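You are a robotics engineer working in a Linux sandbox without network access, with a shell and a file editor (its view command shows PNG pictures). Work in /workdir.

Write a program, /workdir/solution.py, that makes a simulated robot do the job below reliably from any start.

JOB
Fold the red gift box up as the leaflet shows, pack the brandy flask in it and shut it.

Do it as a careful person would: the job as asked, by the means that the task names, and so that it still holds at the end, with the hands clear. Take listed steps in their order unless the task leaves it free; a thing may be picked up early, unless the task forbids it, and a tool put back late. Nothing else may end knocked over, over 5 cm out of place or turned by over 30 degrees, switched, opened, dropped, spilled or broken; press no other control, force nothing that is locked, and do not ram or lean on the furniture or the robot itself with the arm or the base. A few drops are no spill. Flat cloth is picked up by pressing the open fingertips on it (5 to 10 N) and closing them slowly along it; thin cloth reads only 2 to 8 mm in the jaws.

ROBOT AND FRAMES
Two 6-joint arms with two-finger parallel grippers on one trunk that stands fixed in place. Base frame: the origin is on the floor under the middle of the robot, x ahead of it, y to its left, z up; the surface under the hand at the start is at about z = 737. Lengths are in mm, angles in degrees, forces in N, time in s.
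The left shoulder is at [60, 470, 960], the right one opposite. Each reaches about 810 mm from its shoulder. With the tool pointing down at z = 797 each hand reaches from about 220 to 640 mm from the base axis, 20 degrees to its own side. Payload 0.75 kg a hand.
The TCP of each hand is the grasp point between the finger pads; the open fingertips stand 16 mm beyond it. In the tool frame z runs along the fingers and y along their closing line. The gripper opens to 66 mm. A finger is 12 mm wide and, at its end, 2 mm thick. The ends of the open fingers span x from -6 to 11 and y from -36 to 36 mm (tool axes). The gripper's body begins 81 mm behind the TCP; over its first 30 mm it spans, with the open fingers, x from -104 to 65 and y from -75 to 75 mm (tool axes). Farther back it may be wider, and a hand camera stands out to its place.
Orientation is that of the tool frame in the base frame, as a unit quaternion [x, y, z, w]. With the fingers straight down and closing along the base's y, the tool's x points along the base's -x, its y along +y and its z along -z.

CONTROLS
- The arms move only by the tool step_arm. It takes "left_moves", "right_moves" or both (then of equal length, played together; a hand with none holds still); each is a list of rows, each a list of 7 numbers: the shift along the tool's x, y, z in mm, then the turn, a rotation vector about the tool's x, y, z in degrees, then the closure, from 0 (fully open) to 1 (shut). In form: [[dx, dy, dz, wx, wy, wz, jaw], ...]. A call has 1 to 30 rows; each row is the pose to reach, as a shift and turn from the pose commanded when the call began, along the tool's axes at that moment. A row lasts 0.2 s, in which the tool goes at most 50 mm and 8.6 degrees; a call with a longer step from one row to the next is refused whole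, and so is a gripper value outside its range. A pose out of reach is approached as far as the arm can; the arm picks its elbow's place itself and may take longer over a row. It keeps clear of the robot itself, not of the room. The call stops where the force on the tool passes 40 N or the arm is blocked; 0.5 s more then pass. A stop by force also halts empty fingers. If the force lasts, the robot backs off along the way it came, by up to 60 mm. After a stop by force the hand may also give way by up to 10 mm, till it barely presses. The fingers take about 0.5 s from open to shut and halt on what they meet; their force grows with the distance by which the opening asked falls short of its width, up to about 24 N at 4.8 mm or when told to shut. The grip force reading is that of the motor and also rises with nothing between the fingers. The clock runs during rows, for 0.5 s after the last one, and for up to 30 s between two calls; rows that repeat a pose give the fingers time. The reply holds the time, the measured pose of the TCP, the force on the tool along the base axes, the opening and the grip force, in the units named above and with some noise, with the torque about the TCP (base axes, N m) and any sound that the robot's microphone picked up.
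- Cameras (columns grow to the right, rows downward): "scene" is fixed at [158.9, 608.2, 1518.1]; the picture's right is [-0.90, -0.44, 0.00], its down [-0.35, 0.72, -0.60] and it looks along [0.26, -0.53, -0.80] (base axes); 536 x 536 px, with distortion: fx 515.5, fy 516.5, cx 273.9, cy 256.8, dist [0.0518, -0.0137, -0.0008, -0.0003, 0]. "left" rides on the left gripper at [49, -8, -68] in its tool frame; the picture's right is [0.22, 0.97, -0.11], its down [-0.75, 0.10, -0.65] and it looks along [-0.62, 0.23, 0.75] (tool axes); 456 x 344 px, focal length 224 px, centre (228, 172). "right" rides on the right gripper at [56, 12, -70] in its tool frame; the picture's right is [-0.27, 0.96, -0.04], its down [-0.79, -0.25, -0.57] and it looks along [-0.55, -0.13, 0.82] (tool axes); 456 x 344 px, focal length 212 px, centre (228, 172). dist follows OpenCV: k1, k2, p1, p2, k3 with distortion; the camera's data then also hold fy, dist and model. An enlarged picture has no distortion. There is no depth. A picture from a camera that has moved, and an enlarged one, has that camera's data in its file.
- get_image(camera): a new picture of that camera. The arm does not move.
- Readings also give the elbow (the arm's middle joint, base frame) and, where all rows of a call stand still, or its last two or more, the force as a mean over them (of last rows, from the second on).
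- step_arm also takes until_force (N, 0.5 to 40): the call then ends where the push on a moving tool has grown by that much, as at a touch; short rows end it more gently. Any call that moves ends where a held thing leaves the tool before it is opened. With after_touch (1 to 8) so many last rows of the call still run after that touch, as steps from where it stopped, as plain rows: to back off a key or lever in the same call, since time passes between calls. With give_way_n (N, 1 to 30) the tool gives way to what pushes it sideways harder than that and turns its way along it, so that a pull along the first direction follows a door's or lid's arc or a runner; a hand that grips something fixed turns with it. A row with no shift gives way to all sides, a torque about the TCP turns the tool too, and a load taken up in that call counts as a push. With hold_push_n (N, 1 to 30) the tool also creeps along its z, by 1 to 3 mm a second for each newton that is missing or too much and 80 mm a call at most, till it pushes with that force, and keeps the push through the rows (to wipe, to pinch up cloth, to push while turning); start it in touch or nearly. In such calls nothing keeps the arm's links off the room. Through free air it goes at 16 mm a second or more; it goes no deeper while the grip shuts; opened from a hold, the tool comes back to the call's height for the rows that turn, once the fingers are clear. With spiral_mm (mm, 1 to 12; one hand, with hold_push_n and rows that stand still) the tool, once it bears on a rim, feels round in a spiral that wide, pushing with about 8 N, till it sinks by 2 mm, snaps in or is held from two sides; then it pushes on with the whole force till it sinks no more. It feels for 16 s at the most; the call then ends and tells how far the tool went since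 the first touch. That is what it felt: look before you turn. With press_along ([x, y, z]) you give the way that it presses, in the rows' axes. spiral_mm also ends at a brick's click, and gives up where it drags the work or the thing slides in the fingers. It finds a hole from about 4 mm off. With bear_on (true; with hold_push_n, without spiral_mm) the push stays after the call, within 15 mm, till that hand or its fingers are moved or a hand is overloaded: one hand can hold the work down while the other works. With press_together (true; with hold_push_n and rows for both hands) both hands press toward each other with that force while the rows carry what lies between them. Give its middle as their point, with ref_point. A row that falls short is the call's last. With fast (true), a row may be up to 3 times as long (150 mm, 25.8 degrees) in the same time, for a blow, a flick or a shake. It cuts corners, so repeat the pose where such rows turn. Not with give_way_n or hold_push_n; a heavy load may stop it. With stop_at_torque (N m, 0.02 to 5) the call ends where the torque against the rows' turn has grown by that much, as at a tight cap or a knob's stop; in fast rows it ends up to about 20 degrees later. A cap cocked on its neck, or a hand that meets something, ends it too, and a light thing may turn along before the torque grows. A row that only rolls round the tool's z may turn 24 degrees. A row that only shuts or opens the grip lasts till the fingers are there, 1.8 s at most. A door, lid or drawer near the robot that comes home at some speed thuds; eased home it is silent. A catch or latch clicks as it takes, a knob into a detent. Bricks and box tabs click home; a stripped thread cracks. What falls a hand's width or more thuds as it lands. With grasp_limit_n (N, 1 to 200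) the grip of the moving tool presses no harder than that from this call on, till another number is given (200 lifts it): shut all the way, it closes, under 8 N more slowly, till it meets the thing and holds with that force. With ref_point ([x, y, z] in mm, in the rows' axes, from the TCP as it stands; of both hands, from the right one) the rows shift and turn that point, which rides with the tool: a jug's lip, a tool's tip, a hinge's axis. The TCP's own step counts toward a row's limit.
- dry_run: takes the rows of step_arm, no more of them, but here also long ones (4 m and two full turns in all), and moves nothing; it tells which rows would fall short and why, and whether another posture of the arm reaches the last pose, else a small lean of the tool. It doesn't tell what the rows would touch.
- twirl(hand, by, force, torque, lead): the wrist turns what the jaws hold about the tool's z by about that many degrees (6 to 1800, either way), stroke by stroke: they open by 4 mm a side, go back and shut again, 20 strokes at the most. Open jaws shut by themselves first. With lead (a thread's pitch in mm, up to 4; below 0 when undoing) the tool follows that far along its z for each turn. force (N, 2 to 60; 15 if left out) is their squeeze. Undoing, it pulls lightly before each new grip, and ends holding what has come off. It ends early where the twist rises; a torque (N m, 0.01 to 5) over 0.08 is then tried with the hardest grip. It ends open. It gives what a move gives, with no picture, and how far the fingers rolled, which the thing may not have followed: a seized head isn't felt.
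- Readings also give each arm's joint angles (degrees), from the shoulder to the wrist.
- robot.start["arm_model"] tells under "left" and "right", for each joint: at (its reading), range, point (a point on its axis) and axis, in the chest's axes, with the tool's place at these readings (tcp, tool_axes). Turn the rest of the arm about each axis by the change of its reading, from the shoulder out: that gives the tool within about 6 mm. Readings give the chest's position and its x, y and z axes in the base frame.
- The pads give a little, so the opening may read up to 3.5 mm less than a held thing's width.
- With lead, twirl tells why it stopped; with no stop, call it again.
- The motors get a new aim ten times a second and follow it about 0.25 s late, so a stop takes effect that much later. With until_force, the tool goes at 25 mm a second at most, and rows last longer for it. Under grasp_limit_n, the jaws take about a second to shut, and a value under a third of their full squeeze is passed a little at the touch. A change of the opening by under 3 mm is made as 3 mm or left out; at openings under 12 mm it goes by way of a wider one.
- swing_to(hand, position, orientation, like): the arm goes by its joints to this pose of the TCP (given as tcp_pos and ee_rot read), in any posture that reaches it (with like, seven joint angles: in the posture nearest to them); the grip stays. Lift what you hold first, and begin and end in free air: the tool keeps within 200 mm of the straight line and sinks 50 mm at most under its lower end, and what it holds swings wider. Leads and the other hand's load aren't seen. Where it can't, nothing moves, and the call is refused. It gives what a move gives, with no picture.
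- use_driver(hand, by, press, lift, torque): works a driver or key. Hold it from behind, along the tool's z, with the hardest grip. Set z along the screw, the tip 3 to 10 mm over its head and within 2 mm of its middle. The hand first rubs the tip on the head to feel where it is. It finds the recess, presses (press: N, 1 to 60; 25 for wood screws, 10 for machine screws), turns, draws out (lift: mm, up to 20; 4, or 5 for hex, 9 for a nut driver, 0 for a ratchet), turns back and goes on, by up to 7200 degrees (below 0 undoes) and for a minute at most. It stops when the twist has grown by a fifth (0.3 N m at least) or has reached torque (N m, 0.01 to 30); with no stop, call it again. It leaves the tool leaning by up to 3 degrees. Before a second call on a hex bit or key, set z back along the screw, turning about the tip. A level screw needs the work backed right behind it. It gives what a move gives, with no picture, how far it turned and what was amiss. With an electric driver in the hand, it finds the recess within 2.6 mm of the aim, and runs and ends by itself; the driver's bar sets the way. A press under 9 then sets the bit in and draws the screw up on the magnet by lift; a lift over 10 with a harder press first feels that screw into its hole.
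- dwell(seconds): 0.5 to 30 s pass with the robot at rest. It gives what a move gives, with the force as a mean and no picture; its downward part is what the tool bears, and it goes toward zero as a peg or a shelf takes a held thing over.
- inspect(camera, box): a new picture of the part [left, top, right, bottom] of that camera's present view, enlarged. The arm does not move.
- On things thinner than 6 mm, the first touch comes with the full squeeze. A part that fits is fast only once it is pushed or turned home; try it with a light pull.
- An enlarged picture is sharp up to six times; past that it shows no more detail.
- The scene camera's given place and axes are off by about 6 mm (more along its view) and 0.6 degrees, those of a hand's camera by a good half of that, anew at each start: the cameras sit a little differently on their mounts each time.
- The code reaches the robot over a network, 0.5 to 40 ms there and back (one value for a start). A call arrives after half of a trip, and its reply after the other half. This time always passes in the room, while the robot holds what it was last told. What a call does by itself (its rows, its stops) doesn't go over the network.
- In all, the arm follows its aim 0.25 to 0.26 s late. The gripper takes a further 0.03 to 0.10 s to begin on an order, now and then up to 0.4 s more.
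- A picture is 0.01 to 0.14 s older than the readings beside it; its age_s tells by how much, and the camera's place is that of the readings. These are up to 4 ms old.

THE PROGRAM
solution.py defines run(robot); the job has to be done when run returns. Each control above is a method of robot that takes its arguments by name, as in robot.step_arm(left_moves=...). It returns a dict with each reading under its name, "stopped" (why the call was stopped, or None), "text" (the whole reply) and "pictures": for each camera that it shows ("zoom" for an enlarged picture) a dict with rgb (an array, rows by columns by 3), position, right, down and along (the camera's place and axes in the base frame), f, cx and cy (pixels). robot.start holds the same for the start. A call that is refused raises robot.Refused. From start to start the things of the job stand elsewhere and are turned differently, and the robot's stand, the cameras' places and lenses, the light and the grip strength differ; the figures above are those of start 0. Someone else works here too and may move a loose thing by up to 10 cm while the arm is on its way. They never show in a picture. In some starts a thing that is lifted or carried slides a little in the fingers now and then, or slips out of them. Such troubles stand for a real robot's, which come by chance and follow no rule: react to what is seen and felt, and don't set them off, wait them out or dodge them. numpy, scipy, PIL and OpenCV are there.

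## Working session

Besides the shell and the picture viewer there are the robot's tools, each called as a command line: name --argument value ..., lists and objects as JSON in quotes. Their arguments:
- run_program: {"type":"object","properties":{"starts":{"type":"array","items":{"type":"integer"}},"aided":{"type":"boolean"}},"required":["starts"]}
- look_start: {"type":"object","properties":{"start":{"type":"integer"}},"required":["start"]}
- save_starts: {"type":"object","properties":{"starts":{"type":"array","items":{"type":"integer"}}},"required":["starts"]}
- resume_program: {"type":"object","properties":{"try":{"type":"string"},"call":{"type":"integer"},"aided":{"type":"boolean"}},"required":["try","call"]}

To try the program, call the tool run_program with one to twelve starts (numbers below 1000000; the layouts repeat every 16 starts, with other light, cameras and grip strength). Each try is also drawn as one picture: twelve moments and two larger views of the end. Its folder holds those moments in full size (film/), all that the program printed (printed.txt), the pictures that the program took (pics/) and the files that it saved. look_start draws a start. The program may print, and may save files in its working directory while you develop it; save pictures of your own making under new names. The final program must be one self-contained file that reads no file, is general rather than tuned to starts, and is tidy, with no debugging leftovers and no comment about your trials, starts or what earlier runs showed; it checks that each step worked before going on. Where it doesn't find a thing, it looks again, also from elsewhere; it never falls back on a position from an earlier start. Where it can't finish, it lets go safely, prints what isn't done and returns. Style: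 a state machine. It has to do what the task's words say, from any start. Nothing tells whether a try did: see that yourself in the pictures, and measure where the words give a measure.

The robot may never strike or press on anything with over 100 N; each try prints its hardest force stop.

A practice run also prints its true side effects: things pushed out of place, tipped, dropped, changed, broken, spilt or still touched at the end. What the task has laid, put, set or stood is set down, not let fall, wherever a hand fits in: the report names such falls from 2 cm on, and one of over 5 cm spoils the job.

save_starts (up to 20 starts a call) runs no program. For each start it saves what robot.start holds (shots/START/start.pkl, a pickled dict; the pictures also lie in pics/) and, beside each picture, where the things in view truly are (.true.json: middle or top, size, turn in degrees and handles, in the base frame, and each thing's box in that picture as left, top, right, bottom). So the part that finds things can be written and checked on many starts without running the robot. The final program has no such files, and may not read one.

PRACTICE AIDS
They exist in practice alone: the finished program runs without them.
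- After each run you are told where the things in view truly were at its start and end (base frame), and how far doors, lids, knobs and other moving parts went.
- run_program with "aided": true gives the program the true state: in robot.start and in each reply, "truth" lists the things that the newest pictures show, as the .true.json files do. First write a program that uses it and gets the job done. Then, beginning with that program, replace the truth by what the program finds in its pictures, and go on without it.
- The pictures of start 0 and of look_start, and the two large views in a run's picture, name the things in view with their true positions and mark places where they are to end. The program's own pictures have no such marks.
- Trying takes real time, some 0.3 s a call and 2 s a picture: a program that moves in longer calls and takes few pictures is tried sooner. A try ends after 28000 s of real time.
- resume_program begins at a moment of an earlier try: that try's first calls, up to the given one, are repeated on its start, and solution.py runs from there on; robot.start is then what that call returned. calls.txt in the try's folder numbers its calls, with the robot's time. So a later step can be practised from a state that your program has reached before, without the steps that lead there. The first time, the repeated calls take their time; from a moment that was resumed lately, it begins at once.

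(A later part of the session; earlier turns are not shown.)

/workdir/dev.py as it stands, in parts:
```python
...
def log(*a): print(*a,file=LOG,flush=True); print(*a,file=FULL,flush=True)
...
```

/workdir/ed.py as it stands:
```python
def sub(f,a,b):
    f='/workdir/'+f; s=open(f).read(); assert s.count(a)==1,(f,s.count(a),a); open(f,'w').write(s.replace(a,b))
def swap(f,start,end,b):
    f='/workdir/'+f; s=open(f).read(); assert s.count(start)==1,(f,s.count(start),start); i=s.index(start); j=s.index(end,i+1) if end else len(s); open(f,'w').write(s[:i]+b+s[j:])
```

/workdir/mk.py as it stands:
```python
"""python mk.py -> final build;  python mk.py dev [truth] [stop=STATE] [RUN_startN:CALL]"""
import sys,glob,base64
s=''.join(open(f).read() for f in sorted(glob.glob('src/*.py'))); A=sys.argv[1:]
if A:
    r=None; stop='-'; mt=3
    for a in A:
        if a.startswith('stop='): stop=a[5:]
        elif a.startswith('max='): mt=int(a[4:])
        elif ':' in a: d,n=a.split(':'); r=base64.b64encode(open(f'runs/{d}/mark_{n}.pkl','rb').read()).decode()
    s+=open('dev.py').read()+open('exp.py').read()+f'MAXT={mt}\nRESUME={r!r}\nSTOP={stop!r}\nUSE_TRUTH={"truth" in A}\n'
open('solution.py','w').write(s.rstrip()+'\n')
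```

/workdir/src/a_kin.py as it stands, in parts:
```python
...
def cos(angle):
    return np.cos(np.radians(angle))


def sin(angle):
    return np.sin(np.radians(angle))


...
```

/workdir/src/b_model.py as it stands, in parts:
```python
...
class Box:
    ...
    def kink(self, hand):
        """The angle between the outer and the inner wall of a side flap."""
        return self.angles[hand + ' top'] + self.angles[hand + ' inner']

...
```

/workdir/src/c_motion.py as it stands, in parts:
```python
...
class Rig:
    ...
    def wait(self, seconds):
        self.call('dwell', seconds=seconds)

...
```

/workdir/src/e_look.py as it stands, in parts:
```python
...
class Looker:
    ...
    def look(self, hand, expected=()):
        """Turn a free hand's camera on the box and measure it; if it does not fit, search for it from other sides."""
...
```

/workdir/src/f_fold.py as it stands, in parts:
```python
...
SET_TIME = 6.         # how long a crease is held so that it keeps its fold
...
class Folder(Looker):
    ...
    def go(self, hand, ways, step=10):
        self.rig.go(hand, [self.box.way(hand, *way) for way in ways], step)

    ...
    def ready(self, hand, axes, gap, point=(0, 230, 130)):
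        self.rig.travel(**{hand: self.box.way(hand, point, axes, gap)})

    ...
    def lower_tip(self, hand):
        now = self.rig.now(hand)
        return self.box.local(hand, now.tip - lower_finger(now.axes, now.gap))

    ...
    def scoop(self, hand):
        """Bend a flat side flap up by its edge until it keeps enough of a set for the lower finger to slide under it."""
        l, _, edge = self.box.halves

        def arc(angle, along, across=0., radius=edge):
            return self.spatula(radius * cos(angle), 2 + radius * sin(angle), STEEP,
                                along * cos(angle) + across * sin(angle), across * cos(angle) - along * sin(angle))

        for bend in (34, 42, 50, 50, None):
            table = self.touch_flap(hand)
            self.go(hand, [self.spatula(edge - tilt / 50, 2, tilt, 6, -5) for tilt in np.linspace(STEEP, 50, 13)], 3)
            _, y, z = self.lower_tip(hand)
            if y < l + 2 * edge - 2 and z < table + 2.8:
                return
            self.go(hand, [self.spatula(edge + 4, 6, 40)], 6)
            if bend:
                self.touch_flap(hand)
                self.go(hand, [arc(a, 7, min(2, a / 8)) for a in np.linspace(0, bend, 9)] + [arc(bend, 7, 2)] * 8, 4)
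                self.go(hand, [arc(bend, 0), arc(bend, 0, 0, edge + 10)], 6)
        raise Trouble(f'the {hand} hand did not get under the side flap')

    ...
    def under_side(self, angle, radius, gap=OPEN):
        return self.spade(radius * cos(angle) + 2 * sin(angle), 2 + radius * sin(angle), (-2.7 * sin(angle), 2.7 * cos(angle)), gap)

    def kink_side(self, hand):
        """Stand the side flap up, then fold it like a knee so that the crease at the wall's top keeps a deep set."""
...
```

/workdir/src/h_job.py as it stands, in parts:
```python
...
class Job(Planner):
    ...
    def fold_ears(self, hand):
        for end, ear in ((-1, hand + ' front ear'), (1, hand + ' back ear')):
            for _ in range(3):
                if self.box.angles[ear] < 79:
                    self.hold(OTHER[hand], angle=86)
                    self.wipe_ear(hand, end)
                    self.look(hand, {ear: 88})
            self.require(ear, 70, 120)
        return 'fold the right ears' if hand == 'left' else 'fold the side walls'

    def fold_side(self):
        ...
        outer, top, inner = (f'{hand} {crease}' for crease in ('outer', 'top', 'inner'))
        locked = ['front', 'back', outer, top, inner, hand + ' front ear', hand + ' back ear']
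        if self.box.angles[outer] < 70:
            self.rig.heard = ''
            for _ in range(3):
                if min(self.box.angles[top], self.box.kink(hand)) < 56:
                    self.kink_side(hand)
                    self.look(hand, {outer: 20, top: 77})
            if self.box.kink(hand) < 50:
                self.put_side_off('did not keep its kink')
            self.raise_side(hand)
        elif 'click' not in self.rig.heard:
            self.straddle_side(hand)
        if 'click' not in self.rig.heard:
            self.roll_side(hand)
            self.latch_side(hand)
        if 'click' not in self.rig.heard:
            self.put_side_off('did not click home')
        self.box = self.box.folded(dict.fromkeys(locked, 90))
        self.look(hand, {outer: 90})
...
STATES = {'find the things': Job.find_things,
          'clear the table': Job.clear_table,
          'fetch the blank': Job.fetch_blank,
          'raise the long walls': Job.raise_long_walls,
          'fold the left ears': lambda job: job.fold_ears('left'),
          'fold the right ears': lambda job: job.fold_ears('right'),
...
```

resume_program --try "080_start207" --call 269 --aided true

```text
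start 207: the program ran to its end; ended at 658 s after 19 calls; force stops 0; side effects: gift box front is still touched; picture: runs/083_start207/film.png
truly, at the start (base frame, mm): red gift box middle [325.0, 116.0, 741.0], turned -86.0 degrees; brandy flask middle [440.0, -109.0, 752.0], turned -63.0 degrees; red gift box inside top [329.0, 116.0, 742.0], turned -86.0 degrees; red gift box right inner wall middle [338.0, -52.0, 741.0], turned to 0.0 degrees (shut 90.0, open 0.0); red gift box right wall top middle [336.0, -27.0, 741.0], turned to 0.0 degrees (shut 90.0, open 0.0); red gift box right outer wall middle [334.0, -2.0, 741.0], turned to -0.0 degrees (shut 90.0, open 0.0); red gift box right back ear middle [404.0, 8.0, 741.0], turned to 0.0 degrees (shut 90.0, open 0.0); red gift box right front ear middle [263.0, -2.0, 741.0], turned to -0.0 degrees (shut 90.0, open 0.0); red gift box right lid wing middle [474.0, 27.0, 741.0], turned to 0.0 degrees (shut 90.0, open 0.0); red gift box back wall middle [397.0, 121.0, 741.0], turned to -0.0 degrees (shut 90.0, open 0.0); red gift box front wall middle [254.0, 110.0, 741.0], turned to 0.0 degrees (shut 90.0, open 0.0); red gift box left back ear middle [387.0, 233.0, 741.0], turned to 0.0 degrees (shut 90.0, open 0.0); red gift box left wall top middle [315.0, 259.0, 741.0], turned to 0.0 degrees (shut 90.0, open 0.0); red gift box left inner wall middle [313.0, 283.0, 741.0], turned to 0.0 degrees (shut 90.0, open 0.0); red gift box left outer wall middle [317.0, 233.0, 741.0], turned to -0.0 degrees (shut 90.0, open 0.0); red gift box lid middle [466.0, 126.0, 741.0], turned to -0.0 degrees (shut 90.0, open 0.0)
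truly, at the end (base frame, mm): red gift box middle [360.0, 15.0, 741.0], turned -90.0 degrees; brandy flask middle [470.0, -252.0, 752.0], turned -91.0 degrees; red gift box inside top [364.0, 15.0, 742.0], turned -90.0 degrees; red gift box left front ear middle [331.0, 105.0, 763.0], turned to 93.0 degrees (shut 90.0, open 0.0); red gift box front wall middle [310.0, 14.0, 763.0], turned to 88.5 degrees (shut 90.0, open 0.0); red gift box left outer wall middle [359.0, 132.0, 742.0], turned to 2.7 degrees (shut 90.0, open 0.0); red gift box left back ear middle [394.0, 108.0, 767.0], turned to 85.8 degrees (shut 90.0, open 0.0); red gift box left wall top middle [359.0, 158.0, 743.0], turned to 1.1 degrees (shut 90.0, open 0.0); red gift box back wall middle [416.0, 15.0, 762.0], turned to 73.6 degrees (shut 90.0, open 0.0); red gift box left inner wall middle [359.0, 182.0, 748.0], turned to 7.2 degrees (shut 90.0, open 0.0); red gift box right front ear middle [332.0, -82.0, 763.0], turned to 76.7 degrees (shut 90.0, open 0.0); red gift box lid middle [435.0, 15.0, 829.0], turned to 0.2 degrees (shut 90.0, open 0.0); red gift box left lid wing middle [435.0, 115.0, 830.0], turned to 1.3 degrees (shut 90.0, open 0.0); red gift box right back ear middle [396.0, -78.0, 767.0], turned to 86.7 degrees (shut 90.0, open 0.0); red gift box right outer wall middle [361.0, -102.0, 747.0], turned to 14.9 degrees (shut 90.0, open 0.0); red gift box right inner wall middle [361.0, -123.0, 777.0], turned to 70.2 degrees (shut 90.0, open 0.0)
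truly, parts that move: red gift box right inner wall turns from 90 (shut) to 0 (open) degrees: 0 at the start, -0.5 to 120.2 on the way, 70.2 at the end; red gift box right wall top turns from 90 (shut) to 0 (open) degrees: 0 at the start, -4.9 to 41.1 on the way, 21.6 at the end; red gift box right outer wall turns from 90 (shut) to 0 (open) degrees: -0 at the start, -10.1 to 74.4 on the way, 14.9 at the end; red gift box right back ear turns from 90 (shut) to 0 (open) degrees: 0 at the start, -4.5 to 147.8 on the way, 86.7 at the end; red gift box right front ear turns from 90 (shut) to 0 (open) degrees: -0 at the start, -0 to 132.2 on the way, 76.7 at the end; red gift box right lid wing turns from 90 (shut) to 0 (open) degrees: 0 at the start, 0 to 0 on the way, 0 at the end; red gift box back wall turns from 90 (shut) to 0 (open) degrees: -0 at the start, -0 to 137.5 on the way, 73.6 at the end; red gift box front wall turns from 90 (shut) to 0 (open) degrees: 0 at the start, 0 to 90.1 on the way, 88.5 at the end
```

```bash
cd /workdir && cut -c1-170 runs/083_start207/full.txt
```

```text
#280 fold the side walls
   look0 err [164   1] [-1.  1. -0.]
{'back': 75, 'right front ear': 77, 'right back ear': 88, 'right wing': -1, 'right outer': 3, 'right top': 0, 'right inner': 11}
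286 ready+1 lfe=93 rfe=77 ri=18 [ 1 -1 0] t0 l -49,40,16 g2 F11 r -16,186,115 g66 F8
287 _old+5 [ 1 -1 0] t0 l -49,40,16 g2 F11 r -17,183,40 g66 F8
288 _old+6 rfe=86 ro=64 [-0 -1 0] t0 l -50,40,16 g2 F13 r -16,93,57 g66 F10
289 _old+7 ri=46 ro=74 rt=41 [-0 -1 -1] t0 l -50,40,16 g2 F11 r -18,37,80 g40 F9
290 _old+7 rfe=80 ri=119 ro=-0 rt=35 [-0 -1 -1] t0 l -50,40,16 g2 F11 r -15,87,41 g40 F8
291 _old+10 [-0 -1 -1] t0 l -50,40,16 g2 F11 r -15,87,40 g40 F8
294 _old+11 rfe=77 ri=70 ro=15 rt=22 [-0 -1 -1] t0 l -50,40,16 g2 F12 r -14,166,116 g66 F11
   look1 err [187   0] [-0.  0.  0.] ro:9/15 ri:12/70
{'back': 75, 'right front ear': 77, 'right back ear': 88, 'right wing': -2, 'right outer': 9, 'right top': 81, 'right inner': 12}
#299 None
```

```bash
cd /workdir; cat > t32.py <<'E'
"""scoop history of the inner crease, and how the first stage of the kink split"""
import glob,re,sys
for f in sorted(sum((glob.glob(f'runs/{r}_start*/full.txt') for r in sys.argv[1:]),[])):
    A={}; H={'l':'','r':''}; M={'l':0,'r':0}; K={}; bends={'l':0,'r':0}
    for line in open(f):
        w=line.split()
        if len(w)<2 or not w[0].isdigit(): continue
        A.update({k:int(v) for k,v in re.findall(r'(\w+)=(-?\d+)',line)})
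        for s in 'lr':
            g=lambda:f"{A.get(s+'o',0)},{A.get(s+'t',0)},{A.get(s+'i',0)}"
            m=re.search(rf' {s} (-?\d+),(-?\d+),(-?\d+) g(\d+)',line)
            if s not in K:
                if m and w[1].startswith('scoop') and int(m[2])>140 and int(m[4])>60:
                    n=int(w[1][6:]); H[s]+=f' {n}:{g()}' if n in(10,17,18) else ''; bends[s]+=n==17
                if m and w[1]=='kink_side+12' and int(m[4])>30: K[s]=g()
                elif not w[1].startswith('kink'): M[s]=max(M[s],A.get(s+'i',0))
    for s in 'lr':
        if bends[s]>1 or M[s]>26: print(f[5:-9].replace('start',''),s,'max',M[s],'kink',K.get(s),'|',H[s][:130])
E
python t32.py 076 077 078 081
```

```text
076_11 r max 18 kink 72,81,14 |  10:0,0,0 17:12,12,11 18:0,0,0 10:0,0,0 17:14,14,13 18:1,0,0 10:4,0,0 10:8,1,3
076_12 l max 36 kink None |  10:0,0,0 17:15,13,12 18:0,1,1 10:0,1,1 17:0,13,36 18:0,-1,14 10:0,-1,14 10:1,1,16
077_163 r max 22 kink 90,62,17 |  10:0,0,0 17:11,13,12 18:0,0,0 10:0,0,0 17:13,15,14 18:2,0,0 10:5,0,0 10:6,1,5
077_168 r max 22 kink 86,65,18 |  10:0,0,0 17:13,12,12 18:0,0,0 10:0,0,0 17:15,14,13 18:2,0,0 10:5,0,0 10:7,1,3
078_179 r max 23 kink 89,60,20 |  10:0,0,0 17:0,13,15 18:0,0,0 10:0,0,0 17:10,16,22 18:0,4,8 10:0,4,8 10:5,5,9
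078_180 l max 22 kink 74,72,17 |  10:0,0,0 17:10,14,18 18:0,3,6 10:0,3,6 17:13,15,18 18:0,3,6 10:0,3,6 10:7,4,7
078_187 r max 23 kink 74,68,20 |  10:0,0,0 17:0,12,14 18:0,0,0 10:0,0,0 17:10,18,23 18:0,5,8 10:0,5,8 10:8,6,9
081_197 r max 28 kink 74,63,24 |  10:0,0,0 18:1,8,12 10:2,8,12
081_199 l max 32 kink 75,58,30 |  10:0,0,0 17:0,12,32 18:0,-1,12 10:0,-1,14 10:5,1,14
```

```bash
cd /workdir && cat > t33.py <<'E'
"""at the end of a scoop's bend: fingertip against the flap's edge; and what set is left"""
import glob,re,sys,numpy as np
S=lambda a:np.sin(np.radians(a)); C=lambda a:np.cos(np.radians(a)); out=[]
for f in sorted(sum((glob.glob(f'runs/{r}_start*/full.txt') for r in sys.argv[1:]),[])):
    A={}; cur=None
    for line in open(f):
        w=line.split()
        if w and w[0]=='box': L,W,h=map(float,re.findall(r'\[([^]]*)\]',line)[1].split())
        if len(w)<2 or not w[0].isdigit(): continue
        A.update({k:int(v) for k,v in re.findall(r'(\w+)=(-?\d+)',line)})
        for s in 'lr':
            m=re.search(rf' {s} (-?\d+),(-?\d+),(-?\d+) g(\d+) F(\d+)',line); o,t,i=(A.get(s+k,0) for k in 'oti')
            if m and int(m[2])>135 and int(m[4])>60:
                if w[1]=='scoop+17':
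                    y,z=int(m[2])+33*C(18)-L/2-2*h-4,int(m[3])-33*S(18); a=o+t+i
                    ey,ez=h*C(o)+6.7*C(o+t)+(h-2.7)*C(a)+1.5*S(a)-2*h-4,h*S(o)+6.7*S(o+t)+(h-2.7)*S(a)+1.5-1.5*C(a)
                    cur=f"{o:2},{t:2},{i:2} tip {y:.0f},{z:.0f} edge {ey:.0f},{ez:.0f}"
                if w[1]=='scoop+18' and cur: out.append(cur+f" > {o},{t},{i}"); cur=None
out.sort(); n=(len(out)+1)//2
for a,b in zip(out[:n],out[n:]+['']): print(f'{a:48}{b}')
E
python t33.py 076 077 078 081; for d in runs/078_* runs/081_*; do grep -c "scoop+10" $d/full.txt; done | tr '\n' ' '; grep "pinch_flap\|scoop\|touch_flap" runs/081_start207/full.txt | cut -c1-100 | head -14
```

```text
 0,12,12 tip -5,19 edge -3,19 > 0,0,0           11,15,16 tip -19,28 edge -11,40 > 0,4,5
 0,12,13 tip -6,19 edge -3,19 > 0,0,0           11,17,16 tip -19,29 edge -13,44 > 0,5,4
 0,12,14 tip -5,23 edge -4,21 > 0,0,0           12,12,11 tip -17,26 edge -9,39 > 0,0,0
 0,12,32 tip -14,33 edge -12,33 > 0,-1,12       12,13,12 tip -19,30 edge -11,45 > 0,1,0
 0,13,13 tip -5,21 edge -4,20 > 0,0,0           12,18,15 tip -22,28 edge -14,45 > 0,6,4
 0,13,14 tip -6,21 edge -4,21 > 0,0,0           12,18,19 tip -27,30 edge -18,52 > 0,6,6
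 0,13,15 tip -6,27 edge -5,26 > 0,0,0           13,12,12 tip -17,30 edge -11,44 > 0,0,0
 0,13,36 tip -18,40 edge -16,40 > 0,-1,14       13,15,14 tip -21,35 edge -14,50 > 2,0,0
 0,14,14 tip -5,22 edge -4,22 > 0,0,0           13,15,18 tip -23,33 edge -15,47 > 0,3,6
 0,15,17 tip -7,25 edge -6,24 > 0,0,4           14,13,12 tip -18,29 edge -11,43 > 1,0,0
 0,15,20 tip -8,27 edge -7,26 > 0,-1,5          14,14,13 tip -20,31 edge -12,45 > 1,0,0
 2,15,24 tip -14,33 edge -12,37 > 2,-1,8        14,14,13 tip -23,32 edge -14,50 > 0,2,1
 9,16,18 tip -19,28 edge -12,42 > 0,4,6         14,18,16 tip -28,30 edge -18,53 > 0,6,5
 9,17,22 tip -24,33 edge -17,50 > 0,5,8         15,12,10 tip -22,32 edge -12,48 > 0,1,1
 9,17,23 tip -22,29 edge -15,42 > 0,4,8         15,13,12 tip -21,32 edge -13,50 > 0,1,1
10,14,18 tip -18,29 edge -12,42 > 0,3,6         15,14,13 tip -20,29 edge -12,44 > 3,0,0
10,14,20 tip -19,28 edge -12,40 > 0,3,7         15,14,13 tip -20,34 edge -14,49 > 2,0,0
10,16,14 tip -19,30 edge -11,41 > 0,4,4         15,15,14 tip -22,27 edge -14,47 > 0,3,2
10,16,16 tip -18,30 edge -12,42 > 0,4,5         15,15,14 tip -24,31 edge -16,52 > 0,3,2
10,16,22 tip -23,37 edge -17,51 > 0,4,8         16,12,11 tip -21,33 edge -13,51 > 2,1,1
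10,16,23 tip -22,30 edge -15,43 > 0,4,8         16,12,11 tip -22,31 edge -13,48 > 3,1,1
10,17,22 tip -22,29 edge -15,43 > 0,5,8         16,13,12 tip -26,32 edge -15,53 > 2,1,1
10,18,23 tip -22,33 edge -17,47 > 0,5,8         17,14,13 tip -27,30 edge -16,53 > 4,2,2
11,13,12 tip -17,29 edge -10,43 > 0,0,0         
7 4 5 5 5 4 5 4 4 5 4 5 4 4 4 4 5 113 touch_flap+3 [-0 -0 -0] t0 l 24,-0,7 g60 F22 r 25,168,21 g66 F11
114 touch_flap+4 [-0 -0 -0] t0 l 24,-0,7 g60 F22 r 25,169,20 g66 F11
115 touch_flap+4 [-0 -0 -0] t0 l 24,-0,7 g60 F22 r 27,168,20 g66 F6
116 touch_flap+4 [-0 -0 -0] t0 l 24,-0,7 g60 F22 r 23,169,17 g66 F7
117 touch_flap+5 [-0 -0 -0] t0 l 24,-0,7 g60 F21 r 24,167,11 g65 F12
118 touch_flap+7 [-0 -0 -0] t0 l 24,-0,7 g60 F22 r 23,157,10 g66 F14
119 scoop+10 [-0 -0 -0] t0 l 24,-0,7 g60 F22 r 22,166,27 g66 F13
120 scoop+14 [-0 -0 -0] t0 l 24,-0,7 g60 F21 r 21,169,22 g66 F7
121 touch_flap+3 [-0 -0 -0] t0 l 24,-0,7 g60 F21 r 22,168,17 g66 F11
122 touch_flap+4 [-0 -0 -0] t0 l 24,-0,7 g60 F22 r 23,169,17 g66 F9
123 touch_flap+4 [-0 -0 -0] t0 l 24,-0,7 g60 F22 r 24,169,17 g66 F8
124 touch_flap+5 [-0 -0 -0] t0 l 24,-0,7 g60 F21 r 26,167,11 g66 F12
125 touch_flap+7 [-0 -0 -0] t0 l 24,-0,7 g60 F20 r 21,157,10 g66 F17
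126 scoop+17 ri=13 rt=12 [-0 1 1] t0 l 24,0,7 g60 F21 r 22,152,29 g66 F12
```

```bash
cd /workdir; cat > e.py <<'E'
from ed import *
sub('src/f_fold.py','''                self.go(hand, [arc(a, 7, min(2, a / 8)) for a in np.linspace(0, bend, 9)] + [arc(bend, 7, 2)] * 8, 4)
                self.go(hand, [arc(bend, 0), arc(bend, 0, 0, edge + 10)], 6)
''','''                self.go(hand, [arc(a, 7, min(2, a / 8)) for a in np.linspace(0, 34, 9)], 4)
                # a flap that props the fingertip would buckle at its inner crease under the full push
                propped = self.lower_tip(hand)[1] > l + 2 * edge - 6
                self.go(hand, [arc(38, 2.5, 1) if propped else arc(bend, 7, 2)] * 6, 4)
                self.go(hand, [arc(34, 0), arc(34, 0, 0, edge + 10)], 6)
''')
E
python e.py; cat > exp.py <<'E'
def _new(self,hand):
        h, at = self.box.size[2], self.spade
        def edge(y, z, push): return at(y * h - 17, h + z, push, 40)
        point, axes, gap, _ = at(2 * h + 20, 90)
        self.ready(hand, axes, gap, point)
        self.go(hand, [at(2 * h + 16, 14)], 15)
        self.go(hand, [at(2 * h + 10, 3), at(2 * h, 3), at(2 * h - 12, 7, (0, 2)), at(38, 7, (0, 2))] + [self.under_side(a, 32) for a in (15, 30, 45, 60)], 5)
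        for w in [at(18, h + 5, (-2, 0)), at(0, h + 17, (-3, 0)), at(-9, h + 15, (-3, -2)), at(-15, h + 11, (-2, -3)), at(-30, h + 19, (-2, -1)), at(-h, h + 14, (-1, -2)),
                       edge(-1.04, 15, (-1, -2)), edge(-.45, 25, (0, -2)), edge(.05, 26, (.5, -2)), edge(.45, 15, (1, -3)),
                       edge(.55, -2, (1, -4)), edge(.27, -13, (1.5, -5))]: self.go(hand,[w],5)
        self.rig.wait(SET_TIME)
        self.go(hand, [edge(.3, 13, (0, 0)), at(0, 2 * h), at(2 * h, 2 * h)], 8)
def _exp(j):
    show=lambda:log({k:round(v) for k,v in j.box.angles.items() if 'right' in k or k=='back'})
    j.rig.arms['right'].adrift=True
    _new(j,'right'); j.look('right',{'right outer':20,'right top':77}); show()
STATES['fold the side walls']=_exp
E
python mk.py dev 081_start207:280
```

```text
(no output)
```

resume_program --try "080_start207" --call 269 --aided true

```text
start 207: the program ran to its end; ended at 662 s after 23 calls; force stops 0; side effects: gift box front is still touched; picture: runs/084_start207/film.png
truly, at the start (base frame, mm): red gift box middle [325.0, 116.0, 741.0], turned -86.0 degrees; brandy flask middle [440.0, -109.0, 752.0], turned -63.0 degrees; red gift box inside top [329.0, 116.0, 742.0], turned -86.0 degrees; red gift box right inner wall middle [338.0, -52.0, 741.0], turned to 0.0 degrees (shut 90.0, open 0.0); red gift box right wall top middle [336.0, -27.0, 741.0], turned to 0.0 degrees (shut 90.0, open 0.0); red gift box right outer wall middle [334.0, -2.0, 741.0], turned to -0.0 degrees (shut 90.0, open 0.0); red gift box right back ear middle [404.0, 8.0, 741.0], turned to 0.0 degrees (shut 90.0, open 0.0); red gift box right front ear middle [263.0, -2.0, 741.0], turned to -0.0 degrees (shut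 90.0, open 0.0); red gift box right lid wing middle [474.0, 27.0, 741.0], turned to 0.0 degrees (shut 90.0, open 0.0); red gift box back wall middle [397.0, 121.0, 741.0], turned to -0.0 degrees (shut 90.0, open 0.0); red gift box front wall middle [254.0, 110.0, 741.0], turned to 0.0 degrees (shut 90.0, open 0.0); red gift box left back ear middle [387.0, 233.0, 741.0], turned to 0.0 degrees (shut 90.0, open 0.0); red gift box left wall top middle [315.0, 259.0, 741.0], turned to 0.0 degrees (shut 90.0, open 0.0); red gift box left inner wall middle [313.0, 283.0, 741.0], turned to 0.0 degrees (shut 90.0, open 0.0); red gift box left outer wall middle [317.0, 233.0, 741.0], turned to -0.0 degrees (shut 90.0, open 0.0); red gift box lid middle [466.0, 126.0, 741.0], turned to -0.0 degrees (shut 90.0, open 0.0)
truly, at the end (base frame, mm): red gift box middle [360.0, 15.0, 741.0], turned -89.0 degrees; brandy flask middle [470.0, -252.0, 752.0], turned -91.0 degrees; red gift box inside top [364.0, 15.0, 742.0], turned -89.0 degrees; red gift box left front ear middle [331.0, 105.0, 763.0], turned to 93.0 degrees (shut 90.0, open 0.0); red gift box front wall middle [311.0, 14.0, 763.0], turned to 88.6 degrees (shut 90.0, open 0.0); red gift box left outer wall middle [359.0, 133.0, 742.0], turned to 2.7 degrees (shut 90.0, open 0.0); red gift box left back ear middle [395.0, 109.0, 767.0], turned to 85.8 degrees (shut 90.0, open 0.0); red gift box left wall top middle [359.0, 158.0, 743.0], turned to 1.1 degrees (shut 90.0, open 0.0); red gift box back wall middle [416.0, 15.0, 762.0], turned to 73.6 degrees (shut 90.0, open 0.0); red gift box left inner wall middle [359.0, 183.0, 748.0], turned to 7.2 degrees (shut 90.0, open 0.0); red gift box right front ear middle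 [332.0, -82.0, 763.0], turned to 76.7 degrees (shut 90.0, open 0.0); red gift box lid middle [436.0, 15.0, 829.0], turned to 0.2 degrees (shut 90.0, open 0.0); red gift box left lid wing middle [435.0, 115.0, 830.0], turned to 1.3 degrees (shut 90.0, open 0.0); red gift box right back ear middle [396.0, -78.0, 767.0], turned to 86.7 degrees (shut 90.0, open 0.0); red gift box right outer wall middle [361.0, -102.0, 748.0], turned to 18.3 degrees (shut 90.0, open 0.0); red gift box right inner wall middle [362.0, -121.0, 781.0], turned to 58.8 degrees (shut 90.0, open 0.0)
truly, parts that move: red gift box right inner wall turns from 90 (shut) to 0 (open) degrees: 0 at the start, 0 to 102.1 on the way, 58.8 at the end; red gift box right wall top turns from 90 (shut) to 0 (open) degrees: 0 at the start, 0 to 60.9 on the way, 30.5 at the end; red gift box right outer wall turns from 90 (shut) to 0 (open) degrees: -0 at the start, -0 to 90.9 on the way, 18.3 at the end; red gift box right back ear turns from 90 (shut) to 0 (open) degrees: 0 at the start, 0 to 95.3 on the way, 86.7 at the end; red gift box right front ear turns from 90 (shut) to 0 (open) degrees: -0 at the start, -0 to 94.6 on the way, 76.7 at the end; red gift box right lid wing turns from 90 (shut) to 0 (open) degrees: 0 at the start, 0 to 0 on the way, 0 at the end; red gift box back wall turns from 90 (shut) to 0 (open) degrees: -0 at the start, -0 to 73.6 on the way, 73.6 at the end; red gift box front wall turns from 90 (shut) to 0 (open) degrees: 0 at the start, 0 to 89 on the way, 88.6 at the end
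```

```bash
cd /workdir && cut -c1-170 $(ls -d runs/* | tail -1)/full.txt
```

```text
#280 fold the side walls
282 ready+1 lfe=93 rfe=77 ri=18 [ 2 -0 -0] t0 l -48,41,17 g2 F12 r -15,186,117 g66 F7
283 _new+5 [ 2 -0 -0] t0 l -48,41,16 g2 F12 r -17,184,41 g66 F8
284 _new+6 rfe=86 ro=63 [ 1 -0 -0] t0 l -48,41,16 g2 F12 r -16,93,58 g66 F13
285 _new+9 ro=73 [ 1 -0 -0] t0 l -48,41,16 g2 F11 r -19,92,74 g66 F10
286 _new+9 rfe=90 ro=91 rt=6 [ 1 -0 -0] t0 l -48,41,16 g2 F12 r -21,74,87 g66 F9
287 _new+9 rbe=92 ri=32 rt=22 [ 1 -0 -0] t0 l -48,41,16 g2 F11 r -20,67,86 g66 F15
288 _new+9 rbe=95 rfe=95 rt=47 [ 1 -0 -0] t0 l -48,41,16 g2 F12 r -19,61,82 g66 F13
289 _new+9 rfe=90 rt=41 [ 1 -0 -0] t0 l -48,41,16 g2 F11 r -18,46,89 g66 F6
290 _new+9 ri=38 rt=46 [ 1 -0 -0] t0 l -48,41,16 g2 F12 r -18,32,85 g66 F10
291 _new+9 [ 1 -0 -0] t0 l -48,41,16 g2 F11 r -18,21,74 g40 F10
292 _new+9 rbe=87 rfe=87 ro=66 [ 1 -0 -0] t0 l -48,41,16 g2 F12 r -19,46,84 g40 F10
293 _new+9 rfe=84 ri=42 ro=46 rt=49 [ 1 -0 -0] t0 l -48,41,16 g2 F12 r -19,67,85 g40 F7
294 _new+9 rfe=77 ri=45 ro=18 rt=61 [ 1 -0 -0] t0 l -48,41,16 g2 F11 r -19,89,72 g40 F6
295 _new+9 ri=57 ro=-0 [ 1 -0 -0] t0 l -48,41,16 g2 F11 r -16,93,59 g40 F11
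296 _new+9 rfe=80 ri=101 rt=56 [ 1 -0 -0] t0 l -48,41,16 g2 F13 r -15,87,42 g40 F8
297 _new+10 [ 1 -0 -0] t0 l -48,41,16 g2 F11 r -15,87,41 g40 F9
298 _new+11 rfe=77 ri=59 ro=18 rt=30 [ 1 -0 -0] t0 l -48,41,16 g2 F11 r -14,166,117 g66 F11
   look0 err [174   4] [-0.  0. -1.] rfe:96/77 ri:9/59
{'back': 75, 'right front ear': 96, 'right back ear': 89, 'right wing': -2, 'right outer': 16, 'right top': 77, 'right inner': 9}
#303 None
```

```bash
cd /workdir && : > exp.py && cat > e.py <<'E'
from ed import *
sub('src/h_job.py','''            for _ in range(3):
                if min(self.box.angles[top], self.box.kink(hand)) < 56:
                    self.kink_side(hand)
                    self.look(hand, {outer: 20, top: 77})
''','''            if self.box.kink(hand) < 50:
                self.kink_side(hand)
                self.look(hand, {outer: 20, top: 77})
''')
E
python e.py; cat fk.sh; timeout 550 bash fk.sh 2>&1 | cut -c1-150 | tail -18; python mk.py dev max=4
```

```text
(python fake.py 0 1 2 3 4 5 6 7 > /tmp/f1.txt 2>&1) & python fake.py 8 9 10 11 12 13 14 15 > /tmp/f2.txt 2>&1; wait; cat /tmp/f1.txt /tmp/f2.txt | cut -d'|' -f1 | tail -n 16; sed -n 2p /tmp/f1.txt | cut -d'|' -f2
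0  [335.   0.] park r20,-15 e20 [ 520. -340.] pe17 
1  [335.   0.] park r0,-15 e30 [ 520. -340.] pe18 
2  [335.   0.] park r20,-15 e27 [ 520. -340.] nudge l at [190. 122.] by 100 [313. 189.] 2 pe18 
3  [285.   0.] park r40,-15 e11 [ 480. -340.] nudge l at [184. 120.] by 75 [252. 165.] 2 pe17 
4  [305.   0.] park r0,-15 e33 [ 500. -340.] pe18 
5  [350.   0.] park l54,-40 e-8 [ 460. -160.] park r20,-15 e20 [ 540. -340.] nudge l at [130. 109.] by 75 [359. 104.] 19 pe18 
6  [375.  15.] park r40,-15 e18 [ 560. -340.] nudge l at [169. 119.] by 150 [386.  88.] -3 pe16 
7  [285.  30.] park r54,-15 e7 [ 460. -340.] pe18 
8  [285.   0.] park r0,-15 e19 [ 460. -340.] pe17 
9  [285.  30.] park r0,-15 e16 [ 460. -340.] nudge l at [-21. 197.] by 150 [294.  40.] -34 pe17 
10  [335.   0.] park r0,-15 e24 [ 520. -340.] nudge l at [177. 115.] by 100 [314.  46.] 25 pe16 
11  [335.   0.] park r0,-15 e27 [ 520. -340.] pe18 
12  [365.   0.] park r0,-15 e22 [ 560. -340.] nudge l at [182. 122.] by 125 [373.  90.] 4 pe17 
13  [335.   0.] park r0,-15 e0 [ 520. -340.] pe17 
14  [335.   0.] park r20,-15 e15 [ 520. -340.] pe18 
15  [335.   0.] park r40,-15 e12 [ 520. -340.] pe17 
 tip_lid.lreach=2 6s
```

run_program --starts '[209,213,214,215,218,219,223,208,211,212,216,220]' --aided true

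```text
start 209: the program ran to its end; ended at 521 s after 276 calls; force stops 4, the hardest at 40 N; side effects: none; picture: runs/085_start209/film.png
truly, at the start (base frame, mm): red gift box middle [386.0, -28.0, 744.0], turned -104.0 degrees; brandy flask middle [417.0, -240.0, 755.0], turned -163.0 degrees; red gift box inside top [390.0, -29.0, 745.0], turned -104.0 degrees; red gift box left front ear middle [345.0, 97.0, 744.0], turned to -0.0 degrees (shut 90.0, open 0.0); red gift box left outer wall middle [414.0, 85.0, 744.0], turned to -0.0 degrees (shut 90.0, open 0.0); red gift box left wall top middle [420.0, 110.0, 744.0], turned to 0.0 degrees (shut 90.0, open 0.0); red gift box left inner wall middle [426.0, 134.0, 744.0], turned to 0.0 degrees (shut 90.0, open 0.0); red gift box right inner wall middle [346.0, -191.0, 744.0], turned to 0.0 degrees (shut 90.0, open 0.0); red gift box front wall middle [317.0, -11.0, 744.0], turned to 0.0 degrees (shut 90.0, open 0.0); red gift box right wall top middle [352.0, -167.0, 744.0], turned to 0.0 degrees (shut 90.0, open 0.0); red gift box right outer wall middle [358.0, -142.0, 744.0], turned to -0.0 degrees (shut 90.0, open 0.0); red gift box right back ear middle [427.0, -154.0, 744.0], turned to 0.0 degrees (shut 90.0, open 0.0); red gift box left back ear middle [481.0, 63.0, 744.0], turned to 0.0 degrees (shut 90.0, open 0.0); red gift box right front ear middle [291.0, -120.0, 744.0], turned to -0.0 degrees (shut 90.0, open 0.0); red gift box back wall middle [456.0, -46.0, 744.0], turned to -0.0 degrees (shut 90.0, open 0.0); red gift box right lid wing middle [500.0, -158.0, 744.0], turned to 0.0 degrees (shut 90.0, open 0.0)
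truly, at the end (base frame, mm): red gift box middle [335.0, -13.0, 744.0], turned -89.0 degrees; brandy flask middle [505.0, -401.0, 755.0], turned 68.0 degrees; red gift box inside top [339.0, -13.0, 745.0], turned -89.0 degrees; red gift box right inner wall middle [337.0, -180.0, 746.0], turned to 1.2 degrees (shut 90.0, open 0.0); red gift box right wall top middle [337.0, -155.0, 745.0], turned to 1.4 degrees (shut 90.0, open 0.0); red gift box right outer wall middle [337.0, -130.0, 744.0], turned to 1.0 degrees (shut 90.0, open 0.0); red gift box right front ear middle [266.0, -126.0, 744.0], turned to 0.5 degrees (shut 90.0, open 0.0); red gift box right back ear middle [407.0, -124.0, 744.0], turned to 0.6 degrees (shut 90.0, open 0.0)
truly, parts that move: red gift box left front ear turns from 90 (shut) to 0 (open) degrees: -0 at the start, -0 to -0 on the way, 0 at the end; red gift box left outer wall turns from 90 (shut) to 0 (open) degrees: -0 at the start, -0 to 18.1 on the way, 4.3 at the end; red gift box left wall top turns from 90 (shut) to 0 (open) degrees: 0 at the start, 0 to 22.2 on the way, 7.3 at the end; red gift box left inner wall turns from 90 (shut) to 0 (open) degrees: 0 at the start, 0 to 20.7 on the way, 6.2 at the end; red gift box right inner wall turns from 90 (shut) to 0 (open) degrees: 0 at the start, 0 to 1.2 on the way, 1.2 at the end; red gift box front wall turns from 90 (shut) to 0 (open) degrees: 0 at the start, 0 to 0 on the way, 0 at the end; red gift box right wall top turns from 90 (shut) to 0 (open) degrees: 0 at the start, 0 to 1.5 on the way, 1.4 at the end; red gift box right outer wall turns from 90 (shut) to 0 (open) degrees: -0 at the start, -0 to 3.5 on the way, 1 at the end
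raise the long walls: stopped in row 6 (right hand): the force on the tool passed its limit at 40 N (the readings are from after the stop); the commanded pose is now the measured one
raise the long walls: stopped in row 6 (right hand): the force on the tool passed its limit at 40 N (the readings are from after the stop); the commanded pose is now the measured one
raise the long walls: stopped in row 6 (right hand): the force on the tool passed its limit at 40 N (the readings are from after the stop); the commanded pose is now the measured one
raise the long walls: stopped in row 2 (right hand): the force on the tool passed its limit at 40 N (the readings are from after the stop); the commanded pose is now the measured one

start 213: the program ran to its end; ended at 1284 s after 625 calls; force stops 0; side effects: none; picture: runs/085_start213/film.png
truly, at the start (base frame, mm): red gift box middle [345.0, 131.0, 749.0], turned -54.0 degrees; brandy flask middle [611.0, -40.0, 760.0], turned -65.0 degrees; red gift box inside top [348.0, 133.0, 751.0], turned -54.0 degrees; red gift box left lid wing middle [407.0, 293.0, 749.0], turned to 0.0 degrees (shut 90.0, open 0.0); red gift box left back ear middle [339.0, 261.0, 749.0], turned to 0.0 degrees (shut 90.0, open 0.0); red gift box lid middle [462.0, 217.0, 749.0], turned to -0.0 degrees (shut 90.0, open 0.0); red gift box tuck flap middle [517.0, 257.0, 749.0], turned to -0.0 degrees (shut 90.0, open 0.0); red gift box back wall middle [404.0, 175.0, 749.0], turned to -0.0 degrees (shut 90.0, open 0.0); red gift box left wall top middle [263.0, 243.0, 749.0], turned to 0.0 degrees (shut 90.0, open 0.0); red gift box left inner wall middle [248.0, 263.0, 749.0], turned to 0.0 degrees (shut 90.0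, open 0.0); red gift box left outer wall middle [278.0, 222.0, 749.0], turned to -0.0 degrees (shut 90.0, open 0.0); leaflet middle [680.0, 387.0, 880.0], turned -75.0 degrees; red gift box right lid wing middle [518.0, 142.0, 749.0], turned to 0.0 degrees (shut 90.0, open 0.0); red gift box left front ear middle [223.0, 176.0, 749.0], turned to -0.0 degrees (shut 90.0, open 0.0); red gift box right back ear middle [467.0, 87.0, 749.0], turned to 0.0 degrees (shut 90.0, open 0.0); red gift box front wall middle [286.0, 88.0, 749.0], turned to 0.0 degrees (shut 90.0, open 0.0)
truly, at the end (base frame, mm): red gift box middle [348.0, 29.0, 749.0], turned -79.0 degrees; red gift box inside top [352.0, 30.0, 751.0], turned -79.0 degrees; red gift box right wall top middle [365.0, -56.0, 794.0], turned to 94.6 degrees (shut 90.0, open 0.0); red gift box right front ear middle [336.0, -61.0, 771.0], turned to 89.4 degrees (shut 90.0, open 0.0); red gift box right outer wall middle [366.0, -59.0, 772.0], turned to 89.4 degrees (shut 90.0, open 0.0); red gift box right lid wing middle [364.0, -48.0, 776.0], turned to 87.8 degrees (shut 90.0, open 0.0); red gift box right inner wall middle [364.0, -52.0, 772.0], turned to 85.0 degrees (shut 90.0, open 0.0); red gift box right back ear middle [393.0, -50.0, 770.0], turned to 89.4 degrees (shut 90.0, open 0.0); red gift box lid middle [349.0, 30.0, 792.0], turned to 91.3 degrees (shut 90.0, open 0.0); red gift box front wall middle [298.0, 20.0, 771.0], turned to 89.1 degrees (shut 90.0, open 0.0); red gift box tuck flap middle [301.0, 20.0, 770.0], turned to 88.1 degrees (shut 90.0, open 0.0); red gift box back wall middle [398.0, 39.0, 772.0], turned to 91.4 degrees (shut 90.0, open 0.0); red gift box left wall top middle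 [331.0, 114.0, 794.0], turned to 94.7 degrees (shut 90.0, open 0.0); red gift box left lid wing middle [333.0, 107.0, 776.0], turned to 88.4 degrees (shut 90.0, open 0.0); red gift box left front ear middle [303.0, 109.0, 771.0], turned to 89.4 degrees (shut 90.0, open 0.0); red gift box left inner wall middle [332.0, 111.0, 772.0], turned to 84.4 degrees (shut 90.0, open 0.0)
truly, parts that move: red gift box left lid wing turns from 90 (shut) to 0 (open) degrees: 0 at the start, 0 to 116.2 on the way, 88.4 at the end; red gift box left back ear turns from 90 (shut) to 0 (open) degrees: 0 at the start, -4.9 to 149 on the way, 89.4 at the end; red gift box lid turns from 90 (shut) to 0 (open) degrees: -0 at the start, -56.8 to 91.3 on the way, 91.3 at the end; red gift box tuck flap turns from 90 (shut) to 0 (open) degrees: -0 at the start, -0 to 125.8 on the way, 88.1 at the end; red gift box back wall turns from 90 (shut) to 0 (open) degrees: -0 at the start, -0 to 137.8 on the way, 91.4 at the end; red gift box left wall top turns from 90 (shut) to 0 (open) degrees: 0 at the start, -3 to 136.2 on the way, 94.7 at the end; red gift box left inner wall turns from 90 (shut) to 0 (open) degrees: 0 at the start, 0 to 107.8 on the way, 84.4 at the end; red gift box left outer wall turns from 90 (shut) to 0 (open) degrees: -0 at the start, -5.3 to 90.5 on the way, 89.4 at the end

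start 214: the program ran to its end; ended at 1238 s after 581 calls; force stops 0; side effects: none; picture: runs/085_start214/film.png
truly, at the start (base frame, mm): red gift box middle [430.0, 173.0, 734.0], turned -68.0 degrees; brandy flask middle [504.0, -69.0, 745.0], turned 79.0 degrees; red gift box inside top [434.0, 174.0, 736.0], turned -68.0 degrees; red gift box left front ear middle [322.0, 251.0, 734.0], turned to -0.0 degrees (shut 90.0, open 0.0); red gift box left outer wall middle [387.0, 282.0, 734.0], turned to -0.0 degrees (shut 90.0, open 0.0); red gift box left wall top middle [377.0, 307.0, 734.0], turned to 0.0 degrees (shut 90.0, open 0.0); red gift box left inner wall middle [368.0, 331.0, 734.0], turned to 0.0 degrees (shut 90.0, open 0.0); red gift box right front ear middle [405.0, 42.0, 734.0], turned to -0.0 degrees (shut 90.0, open 0.0); red gift box front wall middle [362.0, 146.0, 734.0], turned to 0.0 degrees (shut 90.0, open 0.0); red gift box left back ear middle [456.0, 304.0, 734.0], turned to 0.0 degrees (shut 90.0, open 0.0); red gift box back wall middle [499.0, 200.0, 734.0], turned to -0.0 degrees (shut 90.0, open 0.0); red gift box right wall top middle [484.0, 38.0, 734.0], turned to 0.0 degrees (shut 90.0, open 0.0); red gift box right outer wall middle [474.0, 63.0, 734.0], turned to -0.0 degrees (shut 90.0, open 0.0); red gift box right inner wall middle [493.0, 15.0, 734.0], turned to 0.0 degrees (shut 90.0, open 0.0); red gift box left lid wing middle [530.0, 319.0, 734.0], turned to 0.0 degrees (shut 90.0, open 0.0); red gift box lid middle [565.0, 226.0, 734.0], turned to -0.0 degrees (shut 90.0, open 0.0)
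truly, at the end (base frame, mm): red gift box middle [351.0, 39.0, 734.0], turned -78.0 degrees; red gift box inside top [355.0, 40.0, 736.0], turned -78.0 degrees; red gift box right wall top middle [369.0, -50.0, 781.0], turned to 94.1 degrees (shut 90.0, open 0.0); red gift box right front ear middle [341.0, -56.0, 757.0], turned to 89.4 degrees (shut 90.0, open 0.0); red gift box right outer wall middle [370.0, -53.0, 758.0], turned to 89.4 degrees (shut 90.0, open 0.0); red gift box right lid wing middle [368.0, -42.0, 762.0], turned to 88.5 degrees (shut 90.0, open 0.0); red gift box right inner wall middle [369.0, -46.0, 758.0], turned to 85.1 degrees (shut 90.0, open 0.0); red gift box lid middle [351.0, 39.0, 779.0], turned to 91.2 degrees (shut 90.0, open 0.0); red gift box front wall middle [301.0, 29.0, 757.0], turned to 88.9 degrees (shut 90.0, open 0.0); red gift box tuck flap middle [304.0, 29.0, 756.0], turned to 88.3 degrees (shut 90.0, open 0.0); red gift box back wall middle [399.0, 49.0, 758.0], turned to 91.6 degrees (shut 90.0, open 0.0); red gift box left wall top middle [332.0, 128.0, 781.0], turned to 94.7 degrees (shut 90.0, open 0.0); red gift box left lid wing middle [334.0, 121.0, 762.0], turned to 88.5 degrees (shut 90.0, open 0.0); red gift box left inner wall middle [333.0, 125.0, 758.0], turned to 84.4 degrees (shut 90.0, open 0.0); red gift box left front ear middle [304.0, 123.0, 757.0], turned to 89.4 degrees (shut 90.0, open 0.0); red gift box left outer wall middle [332.0, 132.0, 758.0], turned to 89.4 degrees (shut 90.0, open 0.0)
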